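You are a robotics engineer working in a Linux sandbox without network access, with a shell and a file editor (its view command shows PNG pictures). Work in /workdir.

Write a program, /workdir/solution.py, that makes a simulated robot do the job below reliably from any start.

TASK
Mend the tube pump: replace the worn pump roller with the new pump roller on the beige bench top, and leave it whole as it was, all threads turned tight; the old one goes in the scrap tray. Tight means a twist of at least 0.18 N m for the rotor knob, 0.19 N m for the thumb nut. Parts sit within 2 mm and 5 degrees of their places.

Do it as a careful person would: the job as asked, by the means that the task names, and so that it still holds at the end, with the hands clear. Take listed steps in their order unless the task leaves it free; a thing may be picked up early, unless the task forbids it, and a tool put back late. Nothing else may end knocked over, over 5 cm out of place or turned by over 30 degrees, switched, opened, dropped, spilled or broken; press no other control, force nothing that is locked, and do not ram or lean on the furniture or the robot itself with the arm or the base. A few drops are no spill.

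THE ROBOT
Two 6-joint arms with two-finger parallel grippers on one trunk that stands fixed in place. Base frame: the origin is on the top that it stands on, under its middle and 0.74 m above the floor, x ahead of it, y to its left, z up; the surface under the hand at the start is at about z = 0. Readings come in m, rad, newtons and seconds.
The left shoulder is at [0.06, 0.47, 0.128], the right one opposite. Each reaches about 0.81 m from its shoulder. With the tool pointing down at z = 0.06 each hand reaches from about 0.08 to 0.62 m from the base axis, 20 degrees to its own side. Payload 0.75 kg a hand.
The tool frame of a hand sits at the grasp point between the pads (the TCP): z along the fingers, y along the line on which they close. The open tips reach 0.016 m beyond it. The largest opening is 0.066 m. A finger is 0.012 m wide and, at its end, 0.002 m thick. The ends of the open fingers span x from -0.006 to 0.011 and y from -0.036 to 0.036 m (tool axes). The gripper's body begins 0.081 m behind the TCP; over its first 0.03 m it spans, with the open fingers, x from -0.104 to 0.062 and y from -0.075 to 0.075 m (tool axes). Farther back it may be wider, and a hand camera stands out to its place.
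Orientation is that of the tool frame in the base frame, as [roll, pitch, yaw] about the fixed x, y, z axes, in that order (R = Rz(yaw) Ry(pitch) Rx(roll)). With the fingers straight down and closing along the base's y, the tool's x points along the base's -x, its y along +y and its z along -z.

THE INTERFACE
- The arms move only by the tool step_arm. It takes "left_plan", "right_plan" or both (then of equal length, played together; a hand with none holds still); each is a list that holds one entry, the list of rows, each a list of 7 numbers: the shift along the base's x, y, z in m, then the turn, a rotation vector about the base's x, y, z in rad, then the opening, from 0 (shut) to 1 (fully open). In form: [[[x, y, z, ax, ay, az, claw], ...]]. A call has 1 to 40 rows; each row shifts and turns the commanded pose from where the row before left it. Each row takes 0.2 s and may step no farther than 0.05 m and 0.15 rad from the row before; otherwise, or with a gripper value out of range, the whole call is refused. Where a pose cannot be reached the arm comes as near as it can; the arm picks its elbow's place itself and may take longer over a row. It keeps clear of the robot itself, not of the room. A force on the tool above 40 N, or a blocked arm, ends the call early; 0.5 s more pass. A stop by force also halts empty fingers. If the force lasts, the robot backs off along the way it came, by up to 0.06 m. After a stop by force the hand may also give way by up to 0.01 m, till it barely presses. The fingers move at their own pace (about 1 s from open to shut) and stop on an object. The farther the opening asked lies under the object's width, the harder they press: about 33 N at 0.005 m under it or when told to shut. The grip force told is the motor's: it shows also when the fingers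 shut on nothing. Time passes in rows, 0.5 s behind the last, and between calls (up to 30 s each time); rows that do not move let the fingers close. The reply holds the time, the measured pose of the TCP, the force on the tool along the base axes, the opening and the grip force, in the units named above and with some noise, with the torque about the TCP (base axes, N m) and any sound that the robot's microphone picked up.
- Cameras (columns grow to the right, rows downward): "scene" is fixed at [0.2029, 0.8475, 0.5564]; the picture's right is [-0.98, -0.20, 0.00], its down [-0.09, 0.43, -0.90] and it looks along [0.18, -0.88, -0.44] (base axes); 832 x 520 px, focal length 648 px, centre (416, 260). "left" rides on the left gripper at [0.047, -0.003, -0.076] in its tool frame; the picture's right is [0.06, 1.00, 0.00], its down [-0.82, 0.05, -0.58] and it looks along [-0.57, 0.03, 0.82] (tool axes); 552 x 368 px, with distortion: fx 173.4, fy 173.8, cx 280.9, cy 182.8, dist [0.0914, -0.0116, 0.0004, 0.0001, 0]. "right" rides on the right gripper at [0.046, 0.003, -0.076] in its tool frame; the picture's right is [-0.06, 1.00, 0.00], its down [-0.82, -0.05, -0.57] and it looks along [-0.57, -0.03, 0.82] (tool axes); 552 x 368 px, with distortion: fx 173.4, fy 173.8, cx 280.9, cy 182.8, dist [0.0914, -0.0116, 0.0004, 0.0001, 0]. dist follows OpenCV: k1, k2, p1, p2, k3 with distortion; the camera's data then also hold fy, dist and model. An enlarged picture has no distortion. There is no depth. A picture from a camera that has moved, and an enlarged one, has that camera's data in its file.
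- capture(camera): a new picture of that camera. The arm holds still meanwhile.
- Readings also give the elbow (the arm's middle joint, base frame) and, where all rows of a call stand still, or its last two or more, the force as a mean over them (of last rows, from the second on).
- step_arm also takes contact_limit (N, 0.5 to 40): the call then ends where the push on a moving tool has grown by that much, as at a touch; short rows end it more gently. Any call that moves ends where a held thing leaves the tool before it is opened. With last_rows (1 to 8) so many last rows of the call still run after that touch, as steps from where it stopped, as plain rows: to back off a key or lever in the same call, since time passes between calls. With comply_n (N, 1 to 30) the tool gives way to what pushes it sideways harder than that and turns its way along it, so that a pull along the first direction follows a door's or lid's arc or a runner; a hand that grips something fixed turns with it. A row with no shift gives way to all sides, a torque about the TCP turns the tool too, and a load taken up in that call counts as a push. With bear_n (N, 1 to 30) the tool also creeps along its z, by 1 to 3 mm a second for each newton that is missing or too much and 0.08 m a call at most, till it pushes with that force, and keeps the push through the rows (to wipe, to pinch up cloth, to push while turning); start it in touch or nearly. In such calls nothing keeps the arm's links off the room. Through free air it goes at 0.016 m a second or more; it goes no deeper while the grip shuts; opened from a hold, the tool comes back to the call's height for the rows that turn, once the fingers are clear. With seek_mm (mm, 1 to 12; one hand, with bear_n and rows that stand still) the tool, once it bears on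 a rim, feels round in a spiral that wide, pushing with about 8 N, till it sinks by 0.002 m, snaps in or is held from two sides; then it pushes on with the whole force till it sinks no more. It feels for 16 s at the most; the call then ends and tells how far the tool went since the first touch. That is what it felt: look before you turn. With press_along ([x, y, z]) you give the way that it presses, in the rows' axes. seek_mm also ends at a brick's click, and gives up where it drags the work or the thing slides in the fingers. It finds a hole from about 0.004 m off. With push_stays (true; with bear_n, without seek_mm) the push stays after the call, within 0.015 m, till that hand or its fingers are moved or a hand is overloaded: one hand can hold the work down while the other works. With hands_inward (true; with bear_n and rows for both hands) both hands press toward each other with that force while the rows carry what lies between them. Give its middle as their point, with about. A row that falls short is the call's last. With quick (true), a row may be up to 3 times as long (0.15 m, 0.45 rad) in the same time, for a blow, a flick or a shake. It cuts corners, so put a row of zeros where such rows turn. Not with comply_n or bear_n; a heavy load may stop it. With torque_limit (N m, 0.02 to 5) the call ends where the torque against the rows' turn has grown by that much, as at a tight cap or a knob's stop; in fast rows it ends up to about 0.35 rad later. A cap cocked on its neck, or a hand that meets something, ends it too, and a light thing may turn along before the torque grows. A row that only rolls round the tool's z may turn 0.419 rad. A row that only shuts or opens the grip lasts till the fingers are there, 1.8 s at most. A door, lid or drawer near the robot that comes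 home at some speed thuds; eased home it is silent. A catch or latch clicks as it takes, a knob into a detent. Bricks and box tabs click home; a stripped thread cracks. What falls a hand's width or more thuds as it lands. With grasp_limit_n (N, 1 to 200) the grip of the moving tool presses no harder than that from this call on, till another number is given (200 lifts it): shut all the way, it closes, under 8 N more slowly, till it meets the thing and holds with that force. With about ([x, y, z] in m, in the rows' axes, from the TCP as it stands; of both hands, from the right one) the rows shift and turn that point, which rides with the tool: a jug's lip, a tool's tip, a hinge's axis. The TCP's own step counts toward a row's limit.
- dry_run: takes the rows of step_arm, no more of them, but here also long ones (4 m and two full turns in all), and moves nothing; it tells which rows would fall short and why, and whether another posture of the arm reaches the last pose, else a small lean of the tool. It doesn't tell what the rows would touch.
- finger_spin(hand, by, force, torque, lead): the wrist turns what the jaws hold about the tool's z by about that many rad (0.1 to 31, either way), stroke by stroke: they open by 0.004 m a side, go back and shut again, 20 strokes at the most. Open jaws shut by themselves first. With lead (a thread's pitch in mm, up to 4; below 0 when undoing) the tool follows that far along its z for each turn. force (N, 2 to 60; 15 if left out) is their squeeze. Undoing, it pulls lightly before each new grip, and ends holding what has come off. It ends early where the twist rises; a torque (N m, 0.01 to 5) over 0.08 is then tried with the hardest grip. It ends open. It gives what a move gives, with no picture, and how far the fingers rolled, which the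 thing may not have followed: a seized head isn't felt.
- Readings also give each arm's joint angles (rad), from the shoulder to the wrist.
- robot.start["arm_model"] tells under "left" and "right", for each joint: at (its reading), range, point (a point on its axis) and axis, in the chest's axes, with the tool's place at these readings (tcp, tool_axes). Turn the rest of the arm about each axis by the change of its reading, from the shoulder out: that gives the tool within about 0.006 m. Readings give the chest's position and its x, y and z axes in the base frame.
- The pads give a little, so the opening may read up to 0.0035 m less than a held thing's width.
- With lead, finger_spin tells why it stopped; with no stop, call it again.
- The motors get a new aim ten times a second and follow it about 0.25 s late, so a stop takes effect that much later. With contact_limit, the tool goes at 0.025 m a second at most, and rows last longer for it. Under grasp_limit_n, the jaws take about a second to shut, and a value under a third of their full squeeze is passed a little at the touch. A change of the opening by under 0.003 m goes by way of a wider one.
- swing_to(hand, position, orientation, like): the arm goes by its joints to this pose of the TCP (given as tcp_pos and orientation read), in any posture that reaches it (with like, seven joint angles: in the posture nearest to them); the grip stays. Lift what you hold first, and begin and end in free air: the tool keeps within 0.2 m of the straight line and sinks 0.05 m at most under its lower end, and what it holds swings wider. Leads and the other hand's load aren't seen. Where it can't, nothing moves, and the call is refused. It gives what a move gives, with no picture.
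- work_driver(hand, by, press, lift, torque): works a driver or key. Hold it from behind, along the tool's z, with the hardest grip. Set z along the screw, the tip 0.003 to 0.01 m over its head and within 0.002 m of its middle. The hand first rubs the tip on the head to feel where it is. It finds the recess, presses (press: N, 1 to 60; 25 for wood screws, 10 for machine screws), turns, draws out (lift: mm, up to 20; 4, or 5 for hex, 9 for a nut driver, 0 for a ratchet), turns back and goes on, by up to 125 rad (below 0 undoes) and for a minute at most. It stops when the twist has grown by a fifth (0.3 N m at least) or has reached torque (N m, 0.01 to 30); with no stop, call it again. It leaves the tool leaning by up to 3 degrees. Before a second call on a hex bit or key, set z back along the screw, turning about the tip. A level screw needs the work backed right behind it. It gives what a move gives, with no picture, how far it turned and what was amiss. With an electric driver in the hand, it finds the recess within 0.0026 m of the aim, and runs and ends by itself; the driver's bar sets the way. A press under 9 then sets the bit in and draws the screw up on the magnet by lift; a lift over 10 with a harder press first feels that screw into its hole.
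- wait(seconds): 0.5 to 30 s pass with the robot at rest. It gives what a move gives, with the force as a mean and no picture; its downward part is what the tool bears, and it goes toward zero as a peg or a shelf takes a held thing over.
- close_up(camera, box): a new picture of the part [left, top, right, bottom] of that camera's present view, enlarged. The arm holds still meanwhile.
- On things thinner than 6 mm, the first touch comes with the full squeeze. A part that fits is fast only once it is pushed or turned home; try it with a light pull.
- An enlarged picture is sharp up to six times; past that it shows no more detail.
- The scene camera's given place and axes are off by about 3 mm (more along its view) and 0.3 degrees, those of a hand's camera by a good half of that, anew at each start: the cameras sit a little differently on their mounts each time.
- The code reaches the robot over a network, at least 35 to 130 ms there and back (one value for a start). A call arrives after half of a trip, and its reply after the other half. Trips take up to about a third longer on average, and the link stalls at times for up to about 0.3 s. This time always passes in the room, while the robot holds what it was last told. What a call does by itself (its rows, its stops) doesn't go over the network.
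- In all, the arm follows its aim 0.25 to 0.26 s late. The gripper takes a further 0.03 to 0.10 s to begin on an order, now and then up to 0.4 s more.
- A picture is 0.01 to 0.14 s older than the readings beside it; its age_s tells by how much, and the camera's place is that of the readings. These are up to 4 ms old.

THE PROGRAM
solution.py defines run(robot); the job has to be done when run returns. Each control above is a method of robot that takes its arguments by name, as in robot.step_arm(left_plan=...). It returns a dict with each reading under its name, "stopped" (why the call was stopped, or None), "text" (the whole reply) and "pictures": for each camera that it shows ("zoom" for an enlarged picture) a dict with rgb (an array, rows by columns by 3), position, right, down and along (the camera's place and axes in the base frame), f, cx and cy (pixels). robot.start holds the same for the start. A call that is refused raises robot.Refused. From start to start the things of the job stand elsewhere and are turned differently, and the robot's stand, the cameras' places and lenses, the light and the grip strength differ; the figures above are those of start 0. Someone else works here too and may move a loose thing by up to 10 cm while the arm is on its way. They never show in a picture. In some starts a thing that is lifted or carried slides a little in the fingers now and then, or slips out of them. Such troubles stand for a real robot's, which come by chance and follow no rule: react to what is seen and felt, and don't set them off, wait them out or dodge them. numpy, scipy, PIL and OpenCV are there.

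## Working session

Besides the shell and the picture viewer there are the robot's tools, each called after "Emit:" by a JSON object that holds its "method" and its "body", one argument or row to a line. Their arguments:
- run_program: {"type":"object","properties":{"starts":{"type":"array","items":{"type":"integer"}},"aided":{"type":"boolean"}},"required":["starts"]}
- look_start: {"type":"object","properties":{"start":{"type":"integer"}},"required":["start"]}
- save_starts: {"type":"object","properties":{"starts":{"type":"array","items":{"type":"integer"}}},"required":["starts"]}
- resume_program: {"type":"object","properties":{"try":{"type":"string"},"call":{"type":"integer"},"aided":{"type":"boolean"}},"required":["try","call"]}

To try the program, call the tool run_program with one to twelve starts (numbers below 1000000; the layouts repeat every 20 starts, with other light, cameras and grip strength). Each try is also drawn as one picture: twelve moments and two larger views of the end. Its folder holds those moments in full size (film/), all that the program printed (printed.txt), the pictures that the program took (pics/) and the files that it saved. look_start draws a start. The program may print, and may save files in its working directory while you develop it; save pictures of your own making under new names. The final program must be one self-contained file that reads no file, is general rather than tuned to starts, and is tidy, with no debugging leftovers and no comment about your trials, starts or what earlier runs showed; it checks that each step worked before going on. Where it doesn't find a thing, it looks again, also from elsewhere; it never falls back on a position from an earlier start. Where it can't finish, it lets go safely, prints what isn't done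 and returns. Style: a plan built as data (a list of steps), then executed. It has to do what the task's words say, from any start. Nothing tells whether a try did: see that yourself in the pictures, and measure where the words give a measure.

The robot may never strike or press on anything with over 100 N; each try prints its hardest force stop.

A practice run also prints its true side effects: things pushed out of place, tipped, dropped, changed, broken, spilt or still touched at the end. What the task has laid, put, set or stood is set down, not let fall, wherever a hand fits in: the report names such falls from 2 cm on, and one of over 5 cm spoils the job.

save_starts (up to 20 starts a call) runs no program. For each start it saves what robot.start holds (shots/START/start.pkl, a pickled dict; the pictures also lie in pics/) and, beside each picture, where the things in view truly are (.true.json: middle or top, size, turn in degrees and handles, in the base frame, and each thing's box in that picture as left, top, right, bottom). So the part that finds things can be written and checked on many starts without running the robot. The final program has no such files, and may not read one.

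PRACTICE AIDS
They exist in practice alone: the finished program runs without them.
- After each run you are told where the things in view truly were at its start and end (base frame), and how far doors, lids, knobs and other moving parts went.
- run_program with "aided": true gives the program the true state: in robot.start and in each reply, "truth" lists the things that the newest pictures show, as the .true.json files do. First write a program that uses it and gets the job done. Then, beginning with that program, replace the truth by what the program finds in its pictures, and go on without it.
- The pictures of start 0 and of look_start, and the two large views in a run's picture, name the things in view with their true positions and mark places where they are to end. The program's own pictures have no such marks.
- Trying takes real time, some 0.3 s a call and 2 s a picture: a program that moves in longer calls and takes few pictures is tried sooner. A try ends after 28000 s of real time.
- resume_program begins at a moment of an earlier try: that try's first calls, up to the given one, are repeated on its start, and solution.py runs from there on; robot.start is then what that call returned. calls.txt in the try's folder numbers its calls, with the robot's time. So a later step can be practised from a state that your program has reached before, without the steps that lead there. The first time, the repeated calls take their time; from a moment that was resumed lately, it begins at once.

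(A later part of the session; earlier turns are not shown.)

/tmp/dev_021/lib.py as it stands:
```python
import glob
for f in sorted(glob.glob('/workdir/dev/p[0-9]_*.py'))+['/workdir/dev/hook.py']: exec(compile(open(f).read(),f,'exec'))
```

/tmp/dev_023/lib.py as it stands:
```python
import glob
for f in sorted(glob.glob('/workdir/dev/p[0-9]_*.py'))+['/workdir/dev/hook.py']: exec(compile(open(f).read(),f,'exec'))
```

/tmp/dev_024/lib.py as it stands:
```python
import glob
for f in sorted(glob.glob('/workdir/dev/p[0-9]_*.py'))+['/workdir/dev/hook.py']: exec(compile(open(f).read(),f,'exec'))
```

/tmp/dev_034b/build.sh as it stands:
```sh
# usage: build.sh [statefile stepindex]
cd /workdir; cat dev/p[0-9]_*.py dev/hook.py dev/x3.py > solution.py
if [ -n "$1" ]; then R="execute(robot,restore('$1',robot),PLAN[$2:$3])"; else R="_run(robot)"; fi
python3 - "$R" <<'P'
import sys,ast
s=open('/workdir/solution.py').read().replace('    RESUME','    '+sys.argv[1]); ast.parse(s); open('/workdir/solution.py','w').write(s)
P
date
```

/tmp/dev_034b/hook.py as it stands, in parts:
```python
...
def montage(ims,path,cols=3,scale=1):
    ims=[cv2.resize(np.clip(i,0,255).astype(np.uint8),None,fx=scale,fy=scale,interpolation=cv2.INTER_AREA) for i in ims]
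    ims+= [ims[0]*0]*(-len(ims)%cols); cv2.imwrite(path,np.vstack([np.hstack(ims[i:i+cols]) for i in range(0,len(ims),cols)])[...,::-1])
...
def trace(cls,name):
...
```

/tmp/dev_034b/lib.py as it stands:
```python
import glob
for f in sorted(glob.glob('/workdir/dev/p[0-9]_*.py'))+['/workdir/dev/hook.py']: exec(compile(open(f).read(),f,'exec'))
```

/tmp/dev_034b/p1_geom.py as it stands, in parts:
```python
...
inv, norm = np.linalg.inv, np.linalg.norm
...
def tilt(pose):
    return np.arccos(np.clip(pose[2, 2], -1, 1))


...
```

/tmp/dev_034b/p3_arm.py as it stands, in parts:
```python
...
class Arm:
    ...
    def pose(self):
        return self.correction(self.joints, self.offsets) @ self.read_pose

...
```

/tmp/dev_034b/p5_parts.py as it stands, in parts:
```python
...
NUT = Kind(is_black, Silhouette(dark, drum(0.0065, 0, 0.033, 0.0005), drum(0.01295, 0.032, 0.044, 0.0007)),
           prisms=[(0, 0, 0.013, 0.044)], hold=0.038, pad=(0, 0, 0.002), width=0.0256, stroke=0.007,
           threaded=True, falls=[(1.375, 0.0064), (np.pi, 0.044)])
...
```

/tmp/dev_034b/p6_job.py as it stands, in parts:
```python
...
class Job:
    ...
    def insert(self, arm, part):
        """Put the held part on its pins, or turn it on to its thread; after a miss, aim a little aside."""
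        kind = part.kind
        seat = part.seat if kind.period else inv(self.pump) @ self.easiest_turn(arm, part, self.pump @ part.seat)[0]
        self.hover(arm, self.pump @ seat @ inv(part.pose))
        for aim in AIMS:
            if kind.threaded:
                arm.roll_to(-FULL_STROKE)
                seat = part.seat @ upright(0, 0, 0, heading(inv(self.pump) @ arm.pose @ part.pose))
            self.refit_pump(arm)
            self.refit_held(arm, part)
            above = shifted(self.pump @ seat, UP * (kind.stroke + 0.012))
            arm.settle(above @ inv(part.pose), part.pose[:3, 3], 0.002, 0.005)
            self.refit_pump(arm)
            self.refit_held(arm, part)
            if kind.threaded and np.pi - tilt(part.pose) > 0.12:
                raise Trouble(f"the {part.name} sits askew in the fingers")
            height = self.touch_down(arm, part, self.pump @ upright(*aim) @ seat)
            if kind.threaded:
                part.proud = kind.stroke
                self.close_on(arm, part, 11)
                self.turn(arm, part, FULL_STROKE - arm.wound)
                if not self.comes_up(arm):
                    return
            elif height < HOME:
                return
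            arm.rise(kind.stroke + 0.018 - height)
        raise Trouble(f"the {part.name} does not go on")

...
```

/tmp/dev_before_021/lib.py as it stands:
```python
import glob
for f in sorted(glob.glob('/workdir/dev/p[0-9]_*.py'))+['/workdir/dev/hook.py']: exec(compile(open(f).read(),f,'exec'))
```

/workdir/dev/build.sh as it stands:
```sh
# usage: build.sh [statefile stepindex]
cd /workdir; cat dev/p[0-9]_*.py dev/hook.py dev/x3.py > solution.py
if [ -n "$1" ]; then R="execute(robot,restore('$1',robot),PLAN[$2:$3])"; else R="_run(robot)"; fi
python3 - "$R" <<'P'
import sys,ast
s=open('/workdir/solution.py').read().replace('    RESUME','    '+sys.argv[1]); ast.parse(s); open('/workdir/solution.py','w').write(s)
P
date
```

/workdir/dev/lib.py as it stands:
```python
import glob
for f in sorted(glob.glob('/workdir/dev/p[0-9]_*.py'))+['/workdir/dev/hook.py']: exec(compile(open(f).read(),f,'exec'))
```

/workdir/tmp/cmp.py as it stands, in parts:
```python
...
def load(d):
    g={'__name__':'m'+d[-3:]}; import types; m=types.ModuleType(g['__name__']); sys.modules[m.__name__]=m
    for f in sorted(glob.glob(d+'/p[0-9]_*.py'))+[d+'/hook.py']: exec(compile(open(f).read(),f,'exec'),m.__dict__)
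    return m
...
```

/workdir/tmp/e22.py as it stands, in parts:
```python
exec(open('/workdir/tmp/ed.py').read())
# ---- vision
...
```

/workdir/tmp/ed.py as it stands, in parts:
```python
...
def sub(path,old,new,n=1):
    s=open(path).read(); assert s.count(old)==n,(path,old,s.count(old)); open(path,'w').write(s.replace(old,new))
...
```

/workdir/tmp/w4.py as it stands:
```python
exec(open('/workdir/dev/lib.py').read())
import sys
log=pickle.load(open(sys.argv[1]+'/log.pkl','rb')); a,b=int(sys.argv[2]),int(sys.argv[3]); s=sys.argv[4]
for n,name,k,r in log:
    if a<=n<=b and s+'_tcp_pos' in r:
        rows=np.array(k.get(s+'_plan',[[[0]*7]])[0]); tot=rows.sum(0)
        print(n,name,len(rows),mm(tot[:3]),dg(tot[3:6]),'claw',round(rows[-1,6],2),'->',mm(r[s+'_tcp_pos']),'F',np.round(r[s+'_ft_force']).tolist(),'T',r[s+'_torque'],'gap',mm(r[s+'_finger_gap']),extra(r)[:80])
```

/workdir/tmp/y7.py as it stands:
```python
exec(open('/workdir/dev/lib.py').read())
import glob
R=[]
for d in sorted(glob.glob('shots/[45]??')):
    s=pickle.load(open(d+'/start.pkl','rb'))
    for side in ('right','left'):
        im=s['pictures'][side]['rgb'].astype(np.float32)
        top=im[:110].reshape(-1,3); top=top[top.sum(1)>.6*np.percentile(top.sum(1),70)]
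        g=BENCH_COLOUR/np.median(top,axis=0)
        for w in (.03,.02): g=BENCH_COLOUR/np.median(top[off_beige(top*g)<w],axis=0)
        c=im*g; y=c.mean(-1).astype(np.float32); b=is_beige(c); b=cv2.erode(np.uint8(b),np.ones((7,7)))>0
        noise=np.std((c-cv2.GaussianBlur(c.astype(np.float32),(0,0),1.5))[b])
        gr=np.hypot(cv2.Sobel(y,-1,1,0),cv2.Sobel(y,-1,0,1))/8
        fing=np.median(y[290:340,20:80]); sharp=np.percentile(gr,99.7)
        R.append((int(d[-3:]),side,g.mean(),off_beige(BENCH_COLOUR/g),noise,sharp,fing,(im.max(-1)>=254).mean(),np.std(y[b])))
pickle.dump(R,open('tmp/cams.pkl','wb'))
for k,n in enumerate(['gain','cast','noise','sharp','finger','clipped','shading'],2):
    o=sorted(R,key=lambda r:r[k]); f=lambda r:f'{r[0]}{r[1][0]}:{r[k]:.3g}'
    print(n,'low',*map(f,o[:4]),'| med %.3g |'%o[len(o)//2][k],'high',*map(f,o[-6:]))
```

```bash
cd /workdir; awk '/===== take_off knob/,/===== take_off disc/' runs/034_start350/trace.txt | grep -v "turn .* -0.05" | cut -c1-200; sed -n 84,112p runs/034_start358/trace.txt | grep -v "turn .* -0.05" | cut -c1-200;  python3 tmp/w4.py runs/034_start358 212 228 left | cut -c1-200
```

```text
===== take_off knob
[265-265 t362] best_grip(knob) 0.6472 left [0.0, 0.0, 22.0] tilt [0.0, 0.0] yaw -90.0
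      v50 fit_pump 0.82/298 moved [2.9, 1.9, 4.1] [0.3, -0.6, -0.0]
LOOSE was knob [-0.01, 0.13, 0.12, 0.07, 0.07, 0.05, 0.08, 0.01, 0.06, 0.02, 0.03, 0.04, 0.05, 0.08, 0.03, 0.05, 0.06, 0.06, 0.01, 0.05, 0.05, 0.07, 0.03]
      v51 fit_pump 0.79/274 moved [-2.4, -1.8, -3.6] [-0.2, 0.4, -0.0]
    turn left -5.70 True turns 1.08 twist -0.02 at [-4.9, 4.6, 9.9] F[0.0, 3.0, -0.0] gap 26.0
      v52 fit_pump 0.70/183 moved [-4.6, 4.3, -0.1] [-0.1, 0.0, 4.0]
      v53 fit_pump 0.73/182 moved [-0.1, 0.0, 0.1] [-0.1, -0.2, 0.3]
    turn left -5.70 True turns 2.89 twist -0.04 at [-0.7, 1.3, 8.5] F[1.0, -0.0, -4.0] gap 26.4
      v54 fit_pump 0.75/182 moved [-1.1, 0.8, -0.1] [-0.0, 0.0, 1.0]
    turn left -5.69 True turns 3.80 twist -0.06 at [0.1, 0.8, 9.7] F[4.0, -5.0, 0.0] gap 26.7
      v55 fit_pump 0.76/186 moved [-0.5, 0.8, 0.2] [-0.0, -0.0, 0.5]
    turn left -5.69 True turns 4.70 twist -0.07 at [0.1, -0.0, 13.6] F[-1.0, 3.0, -1.0] gap 26.9
      v56 fit_pump 0.76/187 moved [0.0, 0.0, -0.1] [0.0, -0.0, 0.0]
    turn left -5.69 True turns 5.60 twist -0.02 at [1.0, 0.1, 12.3] F[4.0, -6.0, 2.0] gap 27.2
[336-338 t461] comes_up(left) False F[3.0, -4.0, -0.0] gap 27.2
      v57 fit_pump 0.76/185 moved [-0.1, -0.3, -0.0] [0.0, -0.0, -0.0]
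    turn left -5.70 True turns 6.51 twist 0.01 at [0.1, -0.2, 23.0] F[-1.0, 2.0, -1.0] gap 26.6
[344-345 t473] comes_up(left) True F[-3.0, 4.0, -1.0] gap 26.6
[298-345 t473] unscrew(left knob) [0.1, 0.0, 30.5] tilt [-0.2, -0.5] yaw 7.9 F[-3.0, 4.0, -1.0] gap 26.6
      v58 fit_held 0.32/36 moved [0.3, -0.6, -3.1] [-0.3, 0.0, 0.0]
      v58 fit_held 0.59/64 moved [2.1, -0.1, -0.5] [0.3, 0.1, 0.0]
      v58 fit_held 0.60/65 moved [3.3, 0.0, 0.1] [-0.1, 0.3, 0.0]
      v58 fit_held 0.58/63 moved [1.0, -0.2, -0.5] [0.5, 0.5, -0.0]
      v58 fit_held 0.64/69 moved [4.5, 0.1, 1.2] [-0.9, 0.2, -0.0]
      v58 fit_held 0.55/59 moved [0.1, -0.4, 0.1] [-0.2, 1.6, -0.0]
      v58 fit_held 0.59/64 moved [-0.0, 0.1, -0.0] [0.5, 0.1, 0.0]
[265-348 t475] pick(knob) left
[348-348 t475] parking_spot(left knob) [384.0, 224.0, 0.0] tilt [0.0, 0.0] yaw 109.4 F[0.0, 1.0, -2.0] gap 26.3
      clutter 0
      v60 fit_held 0.60/64 moved [-0.2, -0.0, -0.1] [0.0, 0.1, -0.0]
      v60 fit_held 0.60/64 moved [-0.1, 0.0, -0.1] [0.2, 0.0, -0.0]
      v60 fit_held 0.64/68 moved [1.1, 0.2, 0.4] [-0.0, -0.0, 0.0]
      v60 fit_held 0.62/66 moved [-1.0, -0.3, 0.2] [-0.3, -0.4, -0.0]
      v60 fit_held 0.64/69 moved [2.3, 0.2, 1.7] [-1.2, -0.1, -0.0]
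      v60 fit_held 0.58/62 moved [-2.4, -0.3, 0.4] [0.2, 1.8, -0.0]
      v60 fit_held 0.59/63 moved [-0.1, 0.0, -0.1] [0.2, 0.3, 0.0]
[353-358 t489] lower(left knob) -0.0008 F[0.0, 1.0, 7.0] gap 26.3
      v61 fit_resting 0.81/95 moved [-1.0, -0.0, -0.2] [-0.0, -0.0, -0.0]
      v61 fit_resting 0.82/96 moved [0.9, -1.2, -0.1] [-0.0, -0.0, -0.0]
      v61 fit_resting 0.53/62 moved [2.3, 0.0, 0.0] [-0.0, 0.0, -3.2]
      v61 fit_resting 0.42/47 moved [2.1, 1.3, 1.1] [-0.1, -0.0, -12.0]
      v61 fit_resting 0.29/33 moved [1.1, 2.5, 1.4] [-0.1, -0.1, -14.1]
      v61 fit_resting 0.30/34 moved [-0.2, 2.8, 0.8] [-0.0, -0.1, -4.3]
      v61 fit_resting 0.28/32 moved [-1.7, 2.7, 1.2] [0.0, -0.0, 2.2]
      v61 fit_resting 0.31/35 moved [-2.5, 1.6, 0.3] [-0.0, 0.0, -0.4]
      v61 fit_resting 0.28/32 moved [-3.1, 0.7, 1.7] [-0.1, -0.0, 9.3]
      v61 fit_resting 0.33/35 moved [-2.4, -1.0, 1.8] [-0.0, -0.1, 14.8]
      v61 fit_resting 0.51/60 moved [-1.1, -1.9, 0.6] [0.0, -0.1, 7.5]
      v61 fit_resting 0.50/59 moved [-0.1, -2.5, -0.7] [-0.0, -0.0, 1.8]
      v61 fit_resting 0.47/55 moved [1.0, -2.2, -0.7] [-0.0, 0.0, -0.3]
      v61 fit_resting 0.56/65 moved [2.1, -1.1, -0.5] [-0.0, 0.0, -1.0]
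      v61 fit_resting 0.30/35 moved [3.4, -0.6, 0.4] [-0.1, 0.0, -5.4]
      v61 fit_resting 0.15/18 moved [2.7, 2.1, 0.8] [-0.0, -0.0, 5.0]
      v61 fit_resting 0.21/25 moved [1.1, 3.3, 0.9] [-0.1, -0.1, 10.9]
      v61 fit_resting 0.25/29 moved [-0.1, 3.4, 1.0] [0.0, -0.0, 4.8]
      v61 fit_resting 0.29/34 moved [-1.7, 2.9, 0.9] [0.0, -0.0, 2.4]
      v61 fit_resting 0.30/35 moved [-2.8, 1.8, 0.9] [-0.0, 0.0, -3.8]
      v61 fit_resting 0.17/20 moved [-3.4, 0.2, 0.7] [-0.1, 0.0, -6.5]
      v61 fit_resting 0.19/23 moved [-3.7, -1.0, 1.3] [-0.0, -0.1, -9.4]
      v61 fit_resting 0.25/29 moved [-1.2, -3.3, 0.4] [-0.0, -0.1, 7.1]
      v61 fit_resting 0.30/34 moved [0.1, -2.7, 1.7] [0.0, -0.0, 2.4]
      v61 fit_resting 0.37/42 moved [1.3, -2.2, 1.8] [0.0, 0.0, 1.7]
      v61 fit_resting 0.34/38 moved [2.2, -1.6, 1.5] [0.0, 0.0, -0.4]
      v61 fit_resting 0.58/67 moved [-0.4, 0.5, 6.2] [0.0, 0.0, 6.7]
[361-362 t492] sight(left knob) True F[0.0, -0.0, -1.0] gap 48.0
[350-362 t492] set_down(left knob)  F[0.0, -0.0, -1.0] gap 48.0
STATE take_off_knob call 362
===== take_off disc
LOOSE was right nut [-0.02, 0.1, 0.07, 0.06, 0.07, 0.06, 0.02, 0.02, 0.03, 0.09, 0.04, 0.05, 0.05, 0.03, 0.04, 0.01, 0.02, 0.01, 0.03, -0.01, 0.01, 0.04, 0.06]
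      v31 fit_pump 0.72/255 moved [-0.2, -0.3, 0.3] [0.3, -0.0, 0.1]
    turn left -5.69 True turns 1.08 twist -0.06 at [-0.6, -0.1, -0.9] F[-4.0, 4.0, -0.0] gap 22.4
      v32 fit_pump 0.62/130 moved [-0.2, 0.1, -0.2] [-0.0, 0.1, -0.1]
    turn left -5.70 True turns 1.98 twist -0.00 at [0.9, 0.3, 7.5] F[-2.0, 3.0, -6.0] gap 24.7
      v33 fit_pump 0.62/130 moved [0.2, -0.1, -0.1] [-0.0, 0.0, -0.0]
    turn left -5.69 True turns 2.89 twist -0.03 at [1.2, 0.5, 6.4] F[1.0, -1.0, 0.0] gap 24.8
      v34 fit_pump 0.63/136 moved [0.2, 0.1, -0.1] [-0.0, 0.0, -0.0]
    turn left -5.69 True turns 3.79 twist 0.00 at [-0.1, -0.1, 6.0] F[-2.0, 2.0, -5.0] gap 25.0
      v35 fit_pump 0.62/134 moved [-0.1, 0.0, 0.1] [0.0, -0.0, 0.0]
    turn left -5.69 True turns 4.69 twist -0.03 at [-0.3, -0.1, 5.4] F[1.0, 0.0, -10.0] gap 23.0
      v36 fit_pump 0.61/139 moved [-0.3, -0.4, 0.1] [-0.0, -0.2, -0.2]
[182-224 t297] unscrew(left right nut) RAISED Trouble the hand has strayed from the right nut F[0.0, -3.0, -6.0] gap 37.1
[143-224 t297] pick(right nut) RAISED Trouble the hand has strayed from the right nut
Trouble: the hand has strayed from the right nut
   ! 226 stopped in row 7 (left hand): the arm was blocked (hand on something outside); the commanded pose is now the measured one stopped in row 7 (left hand): the arm was blocked (hand on something 
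[224-226 t300] free_hands() RAISED Trouble stopped in row 7 (left hand): the arm was blocked (hand on something outside); the commanded pose is now the measured one
Trouble: stopped in row 7 (left hand): the arm was blocked (hand on something outside); the commanded pose is now the measured one
[226-228 t304] free_hands() 
212 step_arm 1 [-0.5, 0.4, -4.5] [0.1, 0.1, -0.0] claw 0.55 -> [372.1, -0.2, 147.3] F [3.0, -6.0, 1.0] T [0.03, 0.01, -0.02] gap 37.1 
213 step_arm 1 [-0.7, 0.6, 4.3] [-0.5, -1.0, -0.0] claw 0.55 -> [372.3, 1.0, 149.8] F [4.0, -5.0, 2.0] T [0.05, 0.03, -0.03] gap 37.1 
214 step_arm 1 [-0.9, -0.7, -0.0] [-0.2, 0.2, -0.1] claw 0.55 -> [371.7, 1.2, 150.6] F [5.0, -5.0, 2.0] T [0.1, 0.05, 0.01] gap 37.1 
215 step_arm 1 [0.0, 0.0, 0.0] [0.0, 0.0, 0.0] claw 0.0 -> [369.6, 0.6, 151.4] F [2.0, -4.0, 0.0] T [-0.01, 0.13, -0.04] gap 24.0 
216 step_arm 14 [0.0, 0.0, 0.9] [-21.2, 20.4, 324.9] claw 0.0 -> [371.4, 0.6, 153.1] F [1.0, 0.0, -10.0] T [-0.19, -0.02, -0.04] gap 23.0 
217 step_arm 1 [0.0, 0.0, 0.0] [0.0, 0.0, 0.0] claw 0.55 -> [364.9, -1.8, 153.3] F [-0.0, -3.0, -10.0] T [-0.01, 0.22, -0.04] gap 36.6 
219 step_arm 1 [5.9, 2.6, -0.0] [0.1, -0.4, 0.0] claw 0.55 -> [365.1, -2.0, 152.7] F [-2.0, -2.0, -5.0] T [0.0, 0.1, 0.03] gap 36.3 
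220 step_arm 1 [5.7, 2.8, -0.0] [0.1, -0.4, 0.5] claw 0.55 -> [365.5, -1.8, 152.5] F [-2.0, -2.0, -4.0] T [0.02, 0.17, 0.01] gap 36.2 
221 step_arm 1 [5.3, 2.6, -0.0] [-0.1, -0.4, 1.0] claw 0.55 -> [377.1, 3.8, 152.5] F [-2.0, -0.0, -3.0] T [-0.07, -0.01, -0.02] gap 37.3 
222 step_arm 1 [-6.3, -3.0, 0.0] [0.1, 0.6, -0.5] claw 0.55 -> [376.5, 4.7, 152.5] F [-1.0, 0.0, -0.0] T [-0.05, -0.02, -0.01] gap 36.9 
223 step_arm 1 [-5.6, -4.0, 0.0] [-0.3, 0.5, -1.0] claw 0.55 -> [376.1, 5.1, 153.0] F [-1.0, 4.0, -11.0] T [0.08, -0.21, 0.07] gap 36.8 
224 step_arm 1 [6.1, 6.1, -0.3] [0.0, 0.0, 0.0] claw 0.55 -> [376.4, 5.1, 152.9] F [0.0, -3.0, -6.0] T [0.14, -0.12, 0.07] gap 37.1 
225 step_arm 1 [0, 0, 0] [0.0, 0.0, 0.0] claw 0 -> [376.4, 5.1, 152.8] F [1.0, -3.0, -4.0] T [0.14, -0.08, 0.0] gap 37.1 
226 step_arm 11 [0.0, -0.4, 165.1] [-20.4, -13.7, -0.1] claw 0.55 -> [379.5, -4.8, 152.3] F [2.0, -3.0, 2.0] T [0.03, 0.06, -0.03] gap 36.9 stopped in row 7 (left hand): the arm was blocked (hand on s
227 step_arm 1 [0, 0, 0] [0.0, 0.0, 0.0] claw 0 -> [379.4, -4.8, 152.1] F [1.0, -1.0, 1.0] T [-0.01, 0.01, -0.02] gap 36.9 
228 step_arm 12 [-0.1, -0.6, 166.2] [-19.6, -13.0, -0.1] claw 0.55 -> [381.3, -11.3, 301.5] F [-0.0, -0.0, -1.0] T [-0.04, -0.01, 0.03] gap 36.9 
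```

```bash
cd /workdir; cat > tmp/z3.py <<'E'
import glob,re,sys,numpy as np
R=[]
for run in sorted(sum((glob.glob(f'runs/{p}_start*') for p in sys.argv[1:]),[])):
    cur=''
    for l in open(run+'/trace.txt'):
        if l.startswith('====='): cur=l[6:].strip()
        m=re.match(r'\s+turn (\w+) (\S+) (\w+) turns (\S+) twist (\S+) at \[(.*?)\] F\[(.*?)\] gap (\S+)',l)
        if m and abs(float(m[2]))>4 and m[3]=='True' and not cur.startswith('put_on'):
            at=np.array(eval(m[6])); R.append(('knob' in cur,cur.startswith('take'),at[2]-float(m[4]),float(m[8]),np.hypot(*at[:2]),eval(m[7])[2],float(m[4])))
R=np.array(R,float)
for knob in (0,1):
  for undo in (1,0):
    Q=R[(R[:,0]==knob)&(R[:,1]==undo)&(R[:,6]>1.5)]; print('knob' if knob else 'nut','undo' if undo else 'do up',len(Q))
    for z in range(-4,18):
        q=Q[(Q[:,2]>=z)&(Q[:,2]<z+1)]
        if len(q): print('  z',z,'n',len(q),'gap',np.percentile(q[:,3],[0,10,50,90,100]).round(1),'off',np.percentile(q[:,4],[50,90,100]).round(1),'Fz',np.percentile(q[:,5],[0,50,100]))
E
python3 tmp/z3.py 026 033 034 032
```

```text
nut undo 564
  z -3 n 5 gap [22.3 22.5 22.7 23.  23. ] off [0.2 0.5 0.5] Fz [-6. -1.  5.]
  z -2 n 22 gap [22.6 22.7 23.2 23.4 23.6] off [0.6 1.2 1.7] Fz [-8. -0.  6.]
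  z -1 n 37 gap [22.6 22.8 23.2 23.7 23.9] off [0.6 1.4 1.6] Fz [-7.  0.  7.]
  z 0 n 37 gap [22.4 23.  23.5 24.6 25. ] off [0.7 1.4 2.9] Fz [-10.   0.   2.]
  z 1 n 69 gap [22.7 24.4 24.7 25.  25.2] off [0.7 1.2 1.6] Fz [-7.  0.  7.]
  z 2 n 88 gap [23.4 24.5 24.7 25.  25.3] off [0.8 1.2 1.9] Fz [-8. -1.  5.]
  z 3 n 95 gap [24.3 24.5 24.8 25.1 25.2] off [0.8 1.4 3.2] Fz [-6. -1.  5.]
  z 4 n 103 gap [24.3 24.4 24.8 25.1 25.2] off [0.8 1.5 2.2] Fz [-10.  -1.   6.]
  z 5 n 93 gap [23.  24.4 24.7 25.1 25.5] off [0.8 1.1 1.7] Fz [-10.  -1.   6.]
  z 6 n 14 gap [24.3 24.5 24.8 25.1 25.1] off [0.5 1.4 1.5] Fz [-7.  -1.5  4. ]
  z 10 n 1 gap [24.6 24.6 24.6 24.6 24.6] off [1.2 1.2 1.2] Fz [1. 1. 1.]
nut do up 420
  z -3 n 3 gap [23.1 23.1 23.1 23.2 23.2] off [0.5 1.1 1.3] Fz [-2.  0.  2.]
  z -2 n 16 gap [22.9 23.  23.4 23.5 23.9] off [0.7 1.3 1.6] Fz [0. 1. 7.]
  z -1 n 9 gap [22.9 23.2 23.6 24.  24.3] off [0.9 1.2 1.5] Fz [-1.  1.  2.]
  z 0 n 15 gap [24.3 24.4 24.7 24.9 25. ] off [0.9 1.5 1.6] Fz [-1.  1.  8.]
  z 1 n 44 gap [24.4 24.5 24.7 25.1 25.2] off [0.8 1.3 3.4] Fz [-5.  0.  8.]
  z 2 n 65 gap [24.2 24.5 24.8 25.  25.3] off [0.8 1.5 1.9] Fz [-3.  1.  7.]
  z 3 n 77 gap [24.2 24.5 24.8 25.1 25.3] off [0.8 1.5 2.5] Fz [-3.  0.  7.]
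  z 4 n 90 gap [24.2 24.5 24.7 25.1 25.4] off [0.8 1.2 3. ] Fz [-3.  0.  9.]
  z 5 n 65 gap [24.4 24.4 24.8 25.2 25.4] off [0.7 1.5 2.8] Fz [-2.  0.  6.]
  z 6 n 32 gap [24.3 24.5 24.7 25.1 25.2] off [0.8 1.4 2.7] Fz [-1.  0.  6.]
  z 7 n 3 gap [24.3 24.4 24.6 24.8 24.9] off [0.6 0.8 0.8] Fz [-1.  2.  3.]
  z 8 n 1 gap [24.7 24.7 24.7 24.7 24.7] off [0.3 0.3 0.3] Fz [1. 1. 1.]
knob undo 283
  z -3 n 1 gap [24.7 24.7 24.7 24.7 24.7] off [1. 1. 1.] Fz [-2. -2. -2.]
  z -2 n 1 gap [24.3 24.3 24.3 24.3 24.3] off [0.6 0.6 0.6] Fz [1. 1. 1.]
  z -1 n 2 gap [24.8 24.8 25.  25.2 25.3] off [1.1 1.2 1.2] Fz [-10.  -5.   0.]
  z 2 n 1 gap [26.9 26.9 26.9 26.9 26.9] off [0.9 0.9 0.9] Fz [-8. -8. -8.]
  z 3 n 2 gap [26.6 26.6 26.6 26.6 26.6] off [0.8 1.1 1.1] Fz [0.  0.5 1. ]
  z 4 n 7 gap [26.4 26.6 26.9 27.  27.1] off [0.7 0.8 0.9] Fz [-4.  0.  3.]
  z 5 n 11 gap [26.4 26.5 26.7 27.1 27.3] off [0.8 1.4 1.5] Fz [-4.  0.  4.]
  z 6 n 33 gap [26.3 26.5 26.9 27.2 27.4] off [0.6 1.5 1.9] Fz [-10.   0.   4.]
  z 7 n 42 gap [26.3 26.4 26.9 27.2 27.3] off [0.8 1.3 1.8] Fz [-10.   0.   5.]
  z 8 n 45 gap [26.4 26.5 26.8 27.2 27.4] off [0.6 1.3 2.2] Fz [-8.  0.  6.]
  z 9 n 41 gap [26.3 26.4 26.7 27.1 27.3] off [0.7 1.4 2. ] Fz [-8.  0.  4.]
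  z 10 n 45 gap [26.3 26.4 26.7 27.1 27.3] off [0.9 1.6 2.1] Fz [-10.   0.   5.]
  z 11 n 31 gap [26.4 26.4 26.7 27.2 27.4] off [0.7 1.5 2.6] Fz [-8. -1.  5.]
  z 12 n 11 gap [26.5 26.5 26.8 27.  27. ] off [1.  1.6 1.7] Fz [-2.  0.  3.]
  z 13 n 3 gap [23.4 24.1 26.9 27.  27. ] off [ 0.7  8.8 10.9] Fz [0. 1. 4.]
  z 15 n 1 gap [26.8 26.8 26.8 26.8 26.8] off [0.2 0.2 0.2] Fz [1. 1. 1.]
  z 16 n 2 gap [26.6 26.6 26.6 26.7 26.7] off [0.7 1.  1.1] Fz [-1.  0.  1.]
  z 17 n 1 gap [26.7 26.7 26.7 26.7 26.7] off [0. 0. 0.] Fz [1. 1. 1.]
knob do up 210
  z -1 n 1 gap [26.3 26.3 26.3 26.3 26.3] off [0.5 0.5 0.5] Fz [5. 5. 5.]
  z 0 n 1 gap [26.7 26.7 26.7 26.7 26.7] off [1. 1. 1.] Fz [-4. -4. -4.]
  z 1 n 1 gap [27. 27. 27. 27. 27.] off [1.1 1.1 1.1] Fz [0. 0. 0.]
  z 2 n 1 gap [26.5 26.5 26.5 26.5 26.5] off [0.4 0.4 0.4] Fz [4. 4. 4.]
  z 3 n 3 gap [26.4 26.4 26.6 27.1 27.2] off [1.6 1.6 1.6] Fz [-2.  0.  0.]
  z 4 n 1 gap [26.4 26.4 26.4 26.4 26.4] off [0.9 0.9 0.9] Fz [0. 0. 0.]
  z 5 n 10 gap [26.3 26.4 26.6 26.9 27.2] off [0.9 1.1 1.1] Fz [0.  0.5 4. ]
  z 6 n 12 gap [26.2 26.7 27.  27.1 27.3] off [0.9 2.  2.2] Fz [-1.  0.  4.]
  z 7 n 24 gap [26.2 26.5 26.9 27.2 27.3] off [1.  1.6 2.7] Fz [-3.  0.  8.]
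  z 8 n 31 gap [26.3 26.6 26.8 27.2 27.4] off [0.9 1.4 1.9] Fz [-1.  1.  7.]
  z 9 n 28 gap [26.3 26.4 26.8 26.9 27.1] off [0.9 1.3 1.6] Fz [-1.  1.  8.]
  z 10 n 32 gap [26.1 26.4 26.7 27.1 27.2] off [0.8 1.5 3.7] Fz [-5.  1.  4.]
  z 11 n 34 gap [26.3 26.4 26.8 27.2 27.3] off [0.9 1.3 1.8] Fz [-1.  0.  6.]
  z 12 n 20 gap [26.2 26.4 26.8 27.3 27.3] off [0.8 1.3 2.4] Fz [-1.  1.  3.]
  z 13 n 8 gap [26.3 26.4 26.8 27.  27.1] off [1.3 1.7 1.8] Fz [-1.  1.  8.]
  z 14 n 1 gap [27. 27. 27. 27. 27.] off [0.4 0.4 0.4] Fz [1. 1. 1.]
  z 15 n 1 gap [27.2 27.2 27.2 27.2 27.2] off [1.2 1.2 1.2] Fz [1. 1. 1.]
  z 16 n 1 gap [26.5 26.5 26.5 26.5 26.5] off [1.2 1.2 1.2] Fz [7. 7. 7.]
```

```bash
cd /workdir; sed -n 470,500p runs/034_start344/trace.txt | cut -c1-160; echo; sed -n 745,756p runs/034_start346/trace.txt | cut -c1-160; grep -n "sight(.*left nut" runs/034_start346/trace.txt | tail -4 | cut -c1-120; python3 tmp/y7.py
```

```text
STATE tighten_knob call 688
===== put_on guard
[688-688 t862] best_grip(guard) 0.4238 right [0.8, 2.9, 27.0] tilt [0.0, 0.0] yaw -105.0
[688-688 t862] best_grip(guard) 0.4238 right [0.8, 2.9, 27.0] tilt [0.0, 0.0] yaw -105.0
      v108 fit_resting 0.98/153 moved [0.1, 0.6, 0.3] [0.1, -0.0, 0.1]
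[690-691 t872] sight(right guard) True F[-3.0, -1.0, -1.0] gap 62.3
      v109 fit_resting 0.94/169 moved [14.8, -10.7, -0.2] [0.1, -0.0, -0.1]
[692-693 t873] sight(right guard) True F[1.0, 0.0, 2.0] gap 62.3
      v110 fit_resting 0.07/12 moved [-6.6, -0.6, -0.1] [0.1, 0.2, 13.4]
      v110 fit_resting 0.48/71 moved [-4.7, -11.0, -0.4] [0.1, -0.0, -11.3]
      v110 fit_resting 0.22/37 moved [4.5, -7.9, -0.1] [0.2, -0.0, -13.2]
      v110 fit_resting 0.11/21 moved [-0.5, -6.3, -1.4] [-0.0, 0.0, -1.4]
      v110 fit_resting 0.50/87 moved [5.6, 9.2, -0.8] [-0.1, -0.1, 18.3]
      v110 fit_resting 0.45/80 moved [-5.3, 12.6, -0.9] [-0.0, -0.0, -1.6]
      v110 fit_resting 0.48/84 moved [4.8, 9.5, -0.8] [0.0, -0.0, -21.6]
      v110 fit_resting 0.06/10 moved [-6.6, -2.5, -0.4] [0.0, 0.0, -3.0]
      v110 fit_resting 0.47/70 moved [-4.8, -10.8, -0.3] [-0.2, -0.0, 28.1]
      v110 fit_resting 0.47/70 moved [-4.7, -10.9, -0.3] [-0.1, -0.0, 8.4]
      v110 fit_resting 0.10/6 moved [3.7, -0.7, -0.0] [0.0, 0.0, -1.0]
      v110 fit_resting 0.00/0 moved [-6.7, -2.1, -0.4] [0.0, 0.0, -2.1]
      v110 fit_resting 0.08/3 moved [-1.9, 11.7, 0.5] [-0.0, -0.0, 2.9]
      v110 fit_resting 0.35/12 moved [3.9, 18.9, 1.3] [-0.3, -0.3, 31.5]
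      v110 fit_resting 0.97/33 moved [6.3, 19.2, 1.4] [-0.1, -0.2, 15.6]
      v110 fit_resting 0.94/31 moved [-0.5, 19.0, 1.5] [-0.1, 0.0, -3.5]
      v110 fit_resting 0.76/25 moved [-2.7, 18.5, 1.5] [-0.2, 0.2, -21.4]
      v110 fit_resting 0.10/4 moved [-5.7, 3.1, 0.1] [0.0, -0.0, 0.4]
      v110 fit_resting 0.05/2 moved [11.8, 20.5, 1.8] [-0.1, 0.1, -2.6]
[694-695 t874] sight(right guard) False F[-3.0, -1.0, 1.0] gap 62.3
[688-695 t874] pick(guard) RAISED Trouble the guard is not where it was
Trouble: the guard is not where it was
[695-697 t880] free_hands() 

      v141 fit_resting 0.01/1 moved [0.8, 1.2, 0.0] [-0.0, 0.0, 0.1]
      v141 fit_resting 0.13/12 moved [0.7, 1.3, 0.0] [-0.0, 0.0, 8.0]
      v141 fit_resting 0.13/12 moved [0.1, 1.6, 0.0] [0.0, 0.0, -19.5]
      v141 fit_resting 0.04/3 moved [-0.7, 1.5, -0.0] [-0.0, -0.0, -1.4]
      v141 fit_resting 0.10/8 moved [-1.6, 1.0, -0.0] [-0.0, -0.0, 4.9]
      v141 fit_resting 0.09/7 moved [-1.2, -0.1, -0.0] [0.0, 0.0, -5.5]
      v141 fit_resting 0.03/2 moved [0.3, -0.2, 0.0] [-0.0, 0.0, -2.0]
      v141 fit_resting 0.14/11 moved [0.8, 1.3, 0.0] [0.0, -0.0, 9.2]
      v141 fit_resting 0.47/16 moved [-5.8, 4.9, -0.0] [-0.0, -0.0, -1.8]
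[812-813 t1095] sight(left left nut) False F[1.0, -3.0, -0.0] gap 45.3
[811-813 t1095] pick(left nut) RAISED Trouble the left nut is not where it was
Trouble: the left nut is not where it was
798:[853-854 t1185] sight(left left nut) True F[-1.0, -1.0, 2.0] gap 46.2
832:[882-883 t1217] sight(left left nut) True F[0.0, -0.0, -1.0] gap 45.2
852:[884-885 t1224] sight(left left nut) True F[-1.0, 2.0, -2.0] gap 45.2
868:[886-887 t1226] sight(left left nut) True F[0.0, -1.0, 2.0] gap 45.2
gain low 409l:0.675 437r:0.687 489r:0.791 425l:0.799 | med 0.997 | high 465r:1.26 514r:1.32 494r:1.33 505r:1.34 425r:1.4 467r:1.49
cast low 426l:0.0016 478r:0.00211 419l:0.00215 516r:0.00232 | med 0.0113 | high 455l:0.043 437r:0.0439 409l:0.0583 505r:0.174 465r:0.185 425r:0.219
noise low 519l:0.692 425l:0.707 460l:0.715 496l:0.732 | med 0.885 | high 431r:1.1 465r:1.12 467r:1.17 425r:1.19 505r:1.2 437r:2.52
sharp low 452l:42.9 443r:43.7 509l:45.8 471l:46.7 | med 68.4 | high 453r:89.6 454l:90.1 450l:90.2 470l:92.3 491l:94.2 425r:99
finger low 467r:18.3 512r:18.6 431r:20 482r:20.4 | med 25.3 | high 505l:33.7 505r:37.4 465r:38.2 409l:38.9 425r:50.2 401r:83.6
clipped low 400l:0 401l:0 403r:0 404r:0 | med 4.92e-06 | high 460l:0.0701 501l:0.0719 480r:0.163 489r:0.183 437r:0.492 409l:0.576
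shading low 409l:3.42 425r:9.2 437r:9.56 505r:10.6 | med 15.6 | high 509r:20.5 476r:21.3 519l:22.4 473r:22.5 461l:22.9 519r:24.5
```

```bash
cd /workdir; python3 - <<'E'
exec(open('/workdir/dev/lib.py').read())
ims=[]
for n in (409,437,480):
    s=pickle.load(open(f'shots/{n}/start.pkl','rb'))
    for c in ('left','right','scene'):
        im=s['pictures'][c]['rgb']; ims.append(cv2.resize(im,(552,368),interpolation=cv2.INTER_AREA))
montage(ims,'tmp/a.png',3,.9)
R=pickle.load(open('tmp/cams.pkl','rb'))
g=np.array([r[2] for r in R]).reshape(-1,2); print(np.corrcoef(np.log(g.T))[0,1],np.percentile(g,[1,5,25,50,75,95,99]).round(2))
print([(r[0],r[1][0],round(r[2],2),round(r[7],2)) for r in R if r[7]>.02])
E
```

```text
0.13187687346964644 [0.79 0.84 0.93 1.   1.06 1.17 1.34]
[(407, 'l', np.float64(0.86), np.float64(0.04)), (409, 'r', np.float64(0.8), np.float64(0.05)), (409, 'l', np.float64(0.68), np.float64(0.58)), (420, 'l', np.float64(0.86), np.float64(0.03)), (423, 'l', np.float64(0.87), np.float64(0.02)), (425, 'l', np.float64(0.8), np.float64(0.05)), (437, 'r', np.float64(0.69), np.float64(0.49)), (442, 'l', np.float64(0.84), np.float64(0.05)), (449, 'l', np.float64(0.85), np.float64(0.03)), (460, 'l', np.float64(0.8), np.float64(0.07)), (480, 'r', np.float64(0.82), np.float64(0.16)), (489, 'r', np.float64(0.79), np.float64(0.18)), (501, 'r', np.float64(0.85), np.float64(0.02)), (501, 'l', np.float64(0.87), np.float64(0.07)), (504, 'l', np.float64(0.84), np.float64(0.06))]
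```

View /workdir/tmp/a.png

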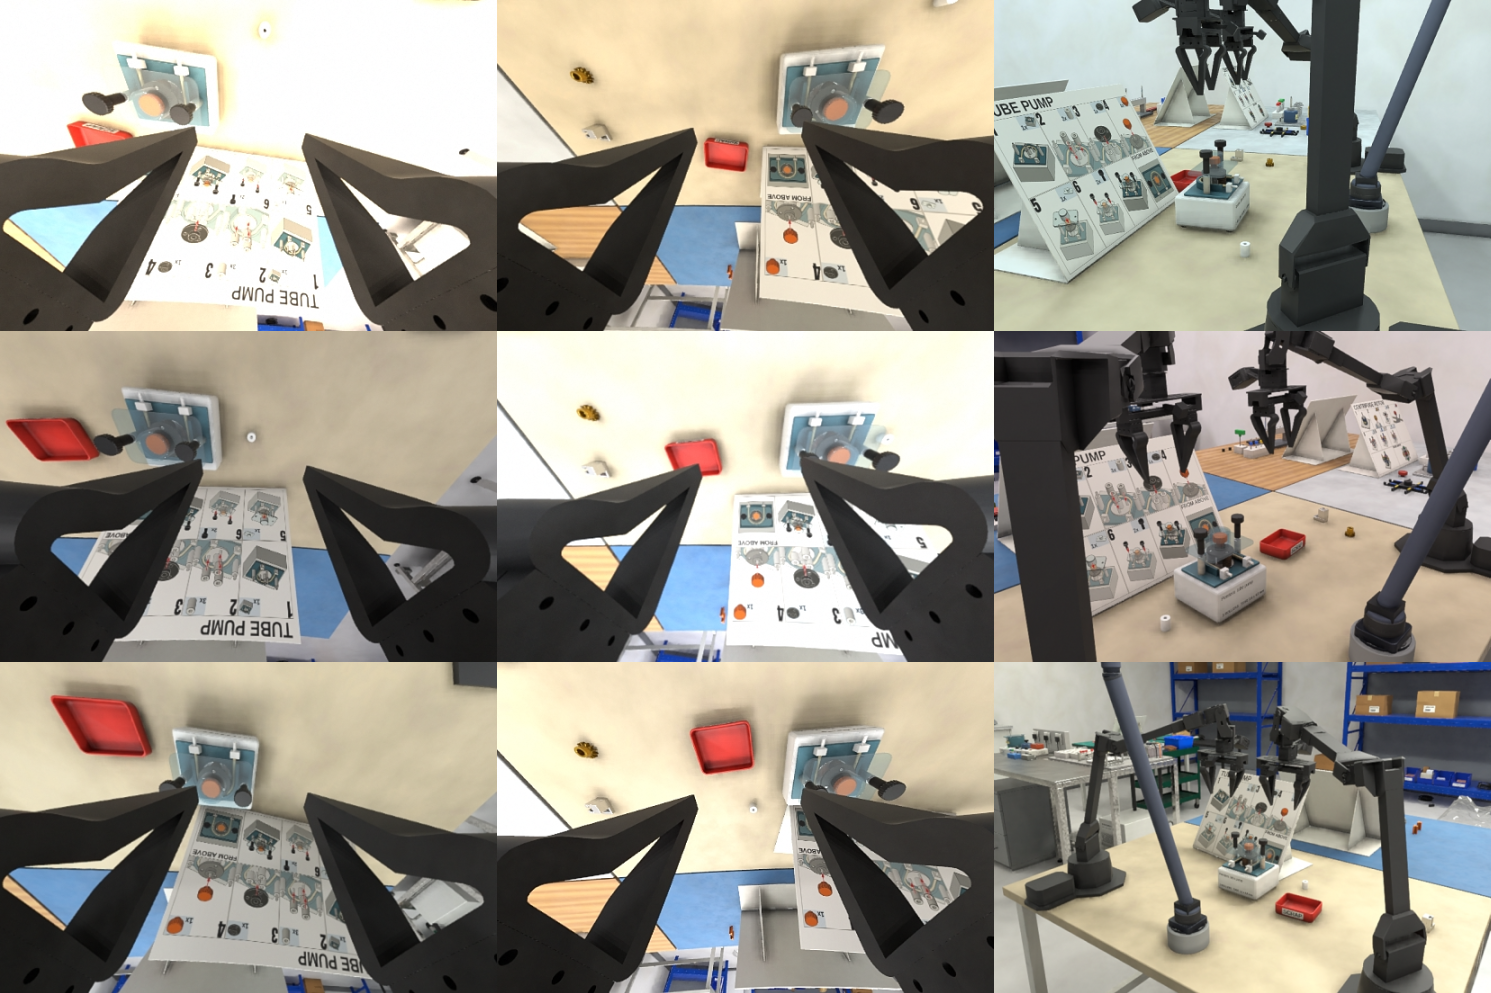

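```bash
cd /workdir; python3 - <<'E'
exec(open('/workdir/tmp/ed.py').read())
sub(P,"hold=0.038, pad=(0, 0, 0.002)","hold=0.038, pad=(0, 0, 0.006)")
sub(J,"if kind.threaded and np.pi - tilt(part.pose) > 0.12:","if kind.threaded and (np.pi - tilt(part.pose) > 0.12 or norm(part.pose[:2, 3]) > 0.004):")
E
grep -n "pad" dev/p5_parts.py dev/p6_job.py | cut -c1-170; sh dev/build.sh
```

```text
dev/p5_parts.py:6:FINGERTIPS = (0.003, 0, 0.012)    # the middle of the pads' ends, in the tool's frame
dev/p5_parts.py:17:    pad: tuple            # the point of the tool that meets it there
dev/p5_parts.py:18:    width: float          # its width between the pads
dev/p5_parts.py:46:        return pointing_down(UP * hold, yaw, lean) @ frame(-np.array(self.pad if abs(lean) < FALLEN else FINGERTIPS))
dev/p5_parts.py:131:            pads = view.tool @ frame(self.pad)
dev/p5_parts.py:134:            fits += [Fit([view], self.edges, pads @ frame(turn=turn) @ inv(pads) @ guess, freedom, (25, 12, 6, 3, 2))
dev/p5_parts.py:161:           prisms=[(0, 0, 0.013, 0.044)], hold=0.038, pad=(0, 0, 0.006), width=0.0256, stroke=0.007,
dev/p5_parts.py:164:            prisms=[(0, 0, 0.014, 0.02)], hold=0.014, pad=(0, 0, 0.008), width=0.028, stroke=0.007,
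dev/p5_parts.py:167:             prisms=[(0.062, 0.04, 0, 0.005), (0, 0, 0.021, 0.034)], hold=0.018, pad=(0.003, 0, 0.009), width=0.042,
dev/p5_parts.py:170:            prisms=[(0, 0, 0.027, 0.005), (0, 0, 0.011, 0.013)], hold=0.0075, pad=(0.003, 0, 0.0135), width=0.022,
dev/p5_parts.py:172:DISC_BY_RIM = replace(DISC, hold=0.0055, pad=FINGERTIPS, width=0.054, play=0.012)
dev/p5_parts.py:174:              prisms=[(0, 0, 0.009, 0.022)], hold=0.015, pad=FINGERTIPS, width=0.018, stroke=0.027,
dev/p6_job.py:428:        tool, above = self.pose_of(part) @ grip, kind.height - kind.hold + 0.02 - kind.pad[2]
dev/p6_job.py:430:        arm.settle(shifted(tool, UP * above), kind.pad, 0.002, 0.005)
dev/p6_job.py:444:            miss = arm.settle(tool, part.kind.pad, slack, slack_z, tries=9)
dev/p6_job.py:493:            arm.settle(tool, part.kind.pad, slack_z=0.0022, slack_yaw=0.02)
dev/p6_job.py:557:        """Lead a part that stands on its rim over toward its foot, as it swivels between the pads."""
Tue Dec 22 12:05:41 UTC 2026
```

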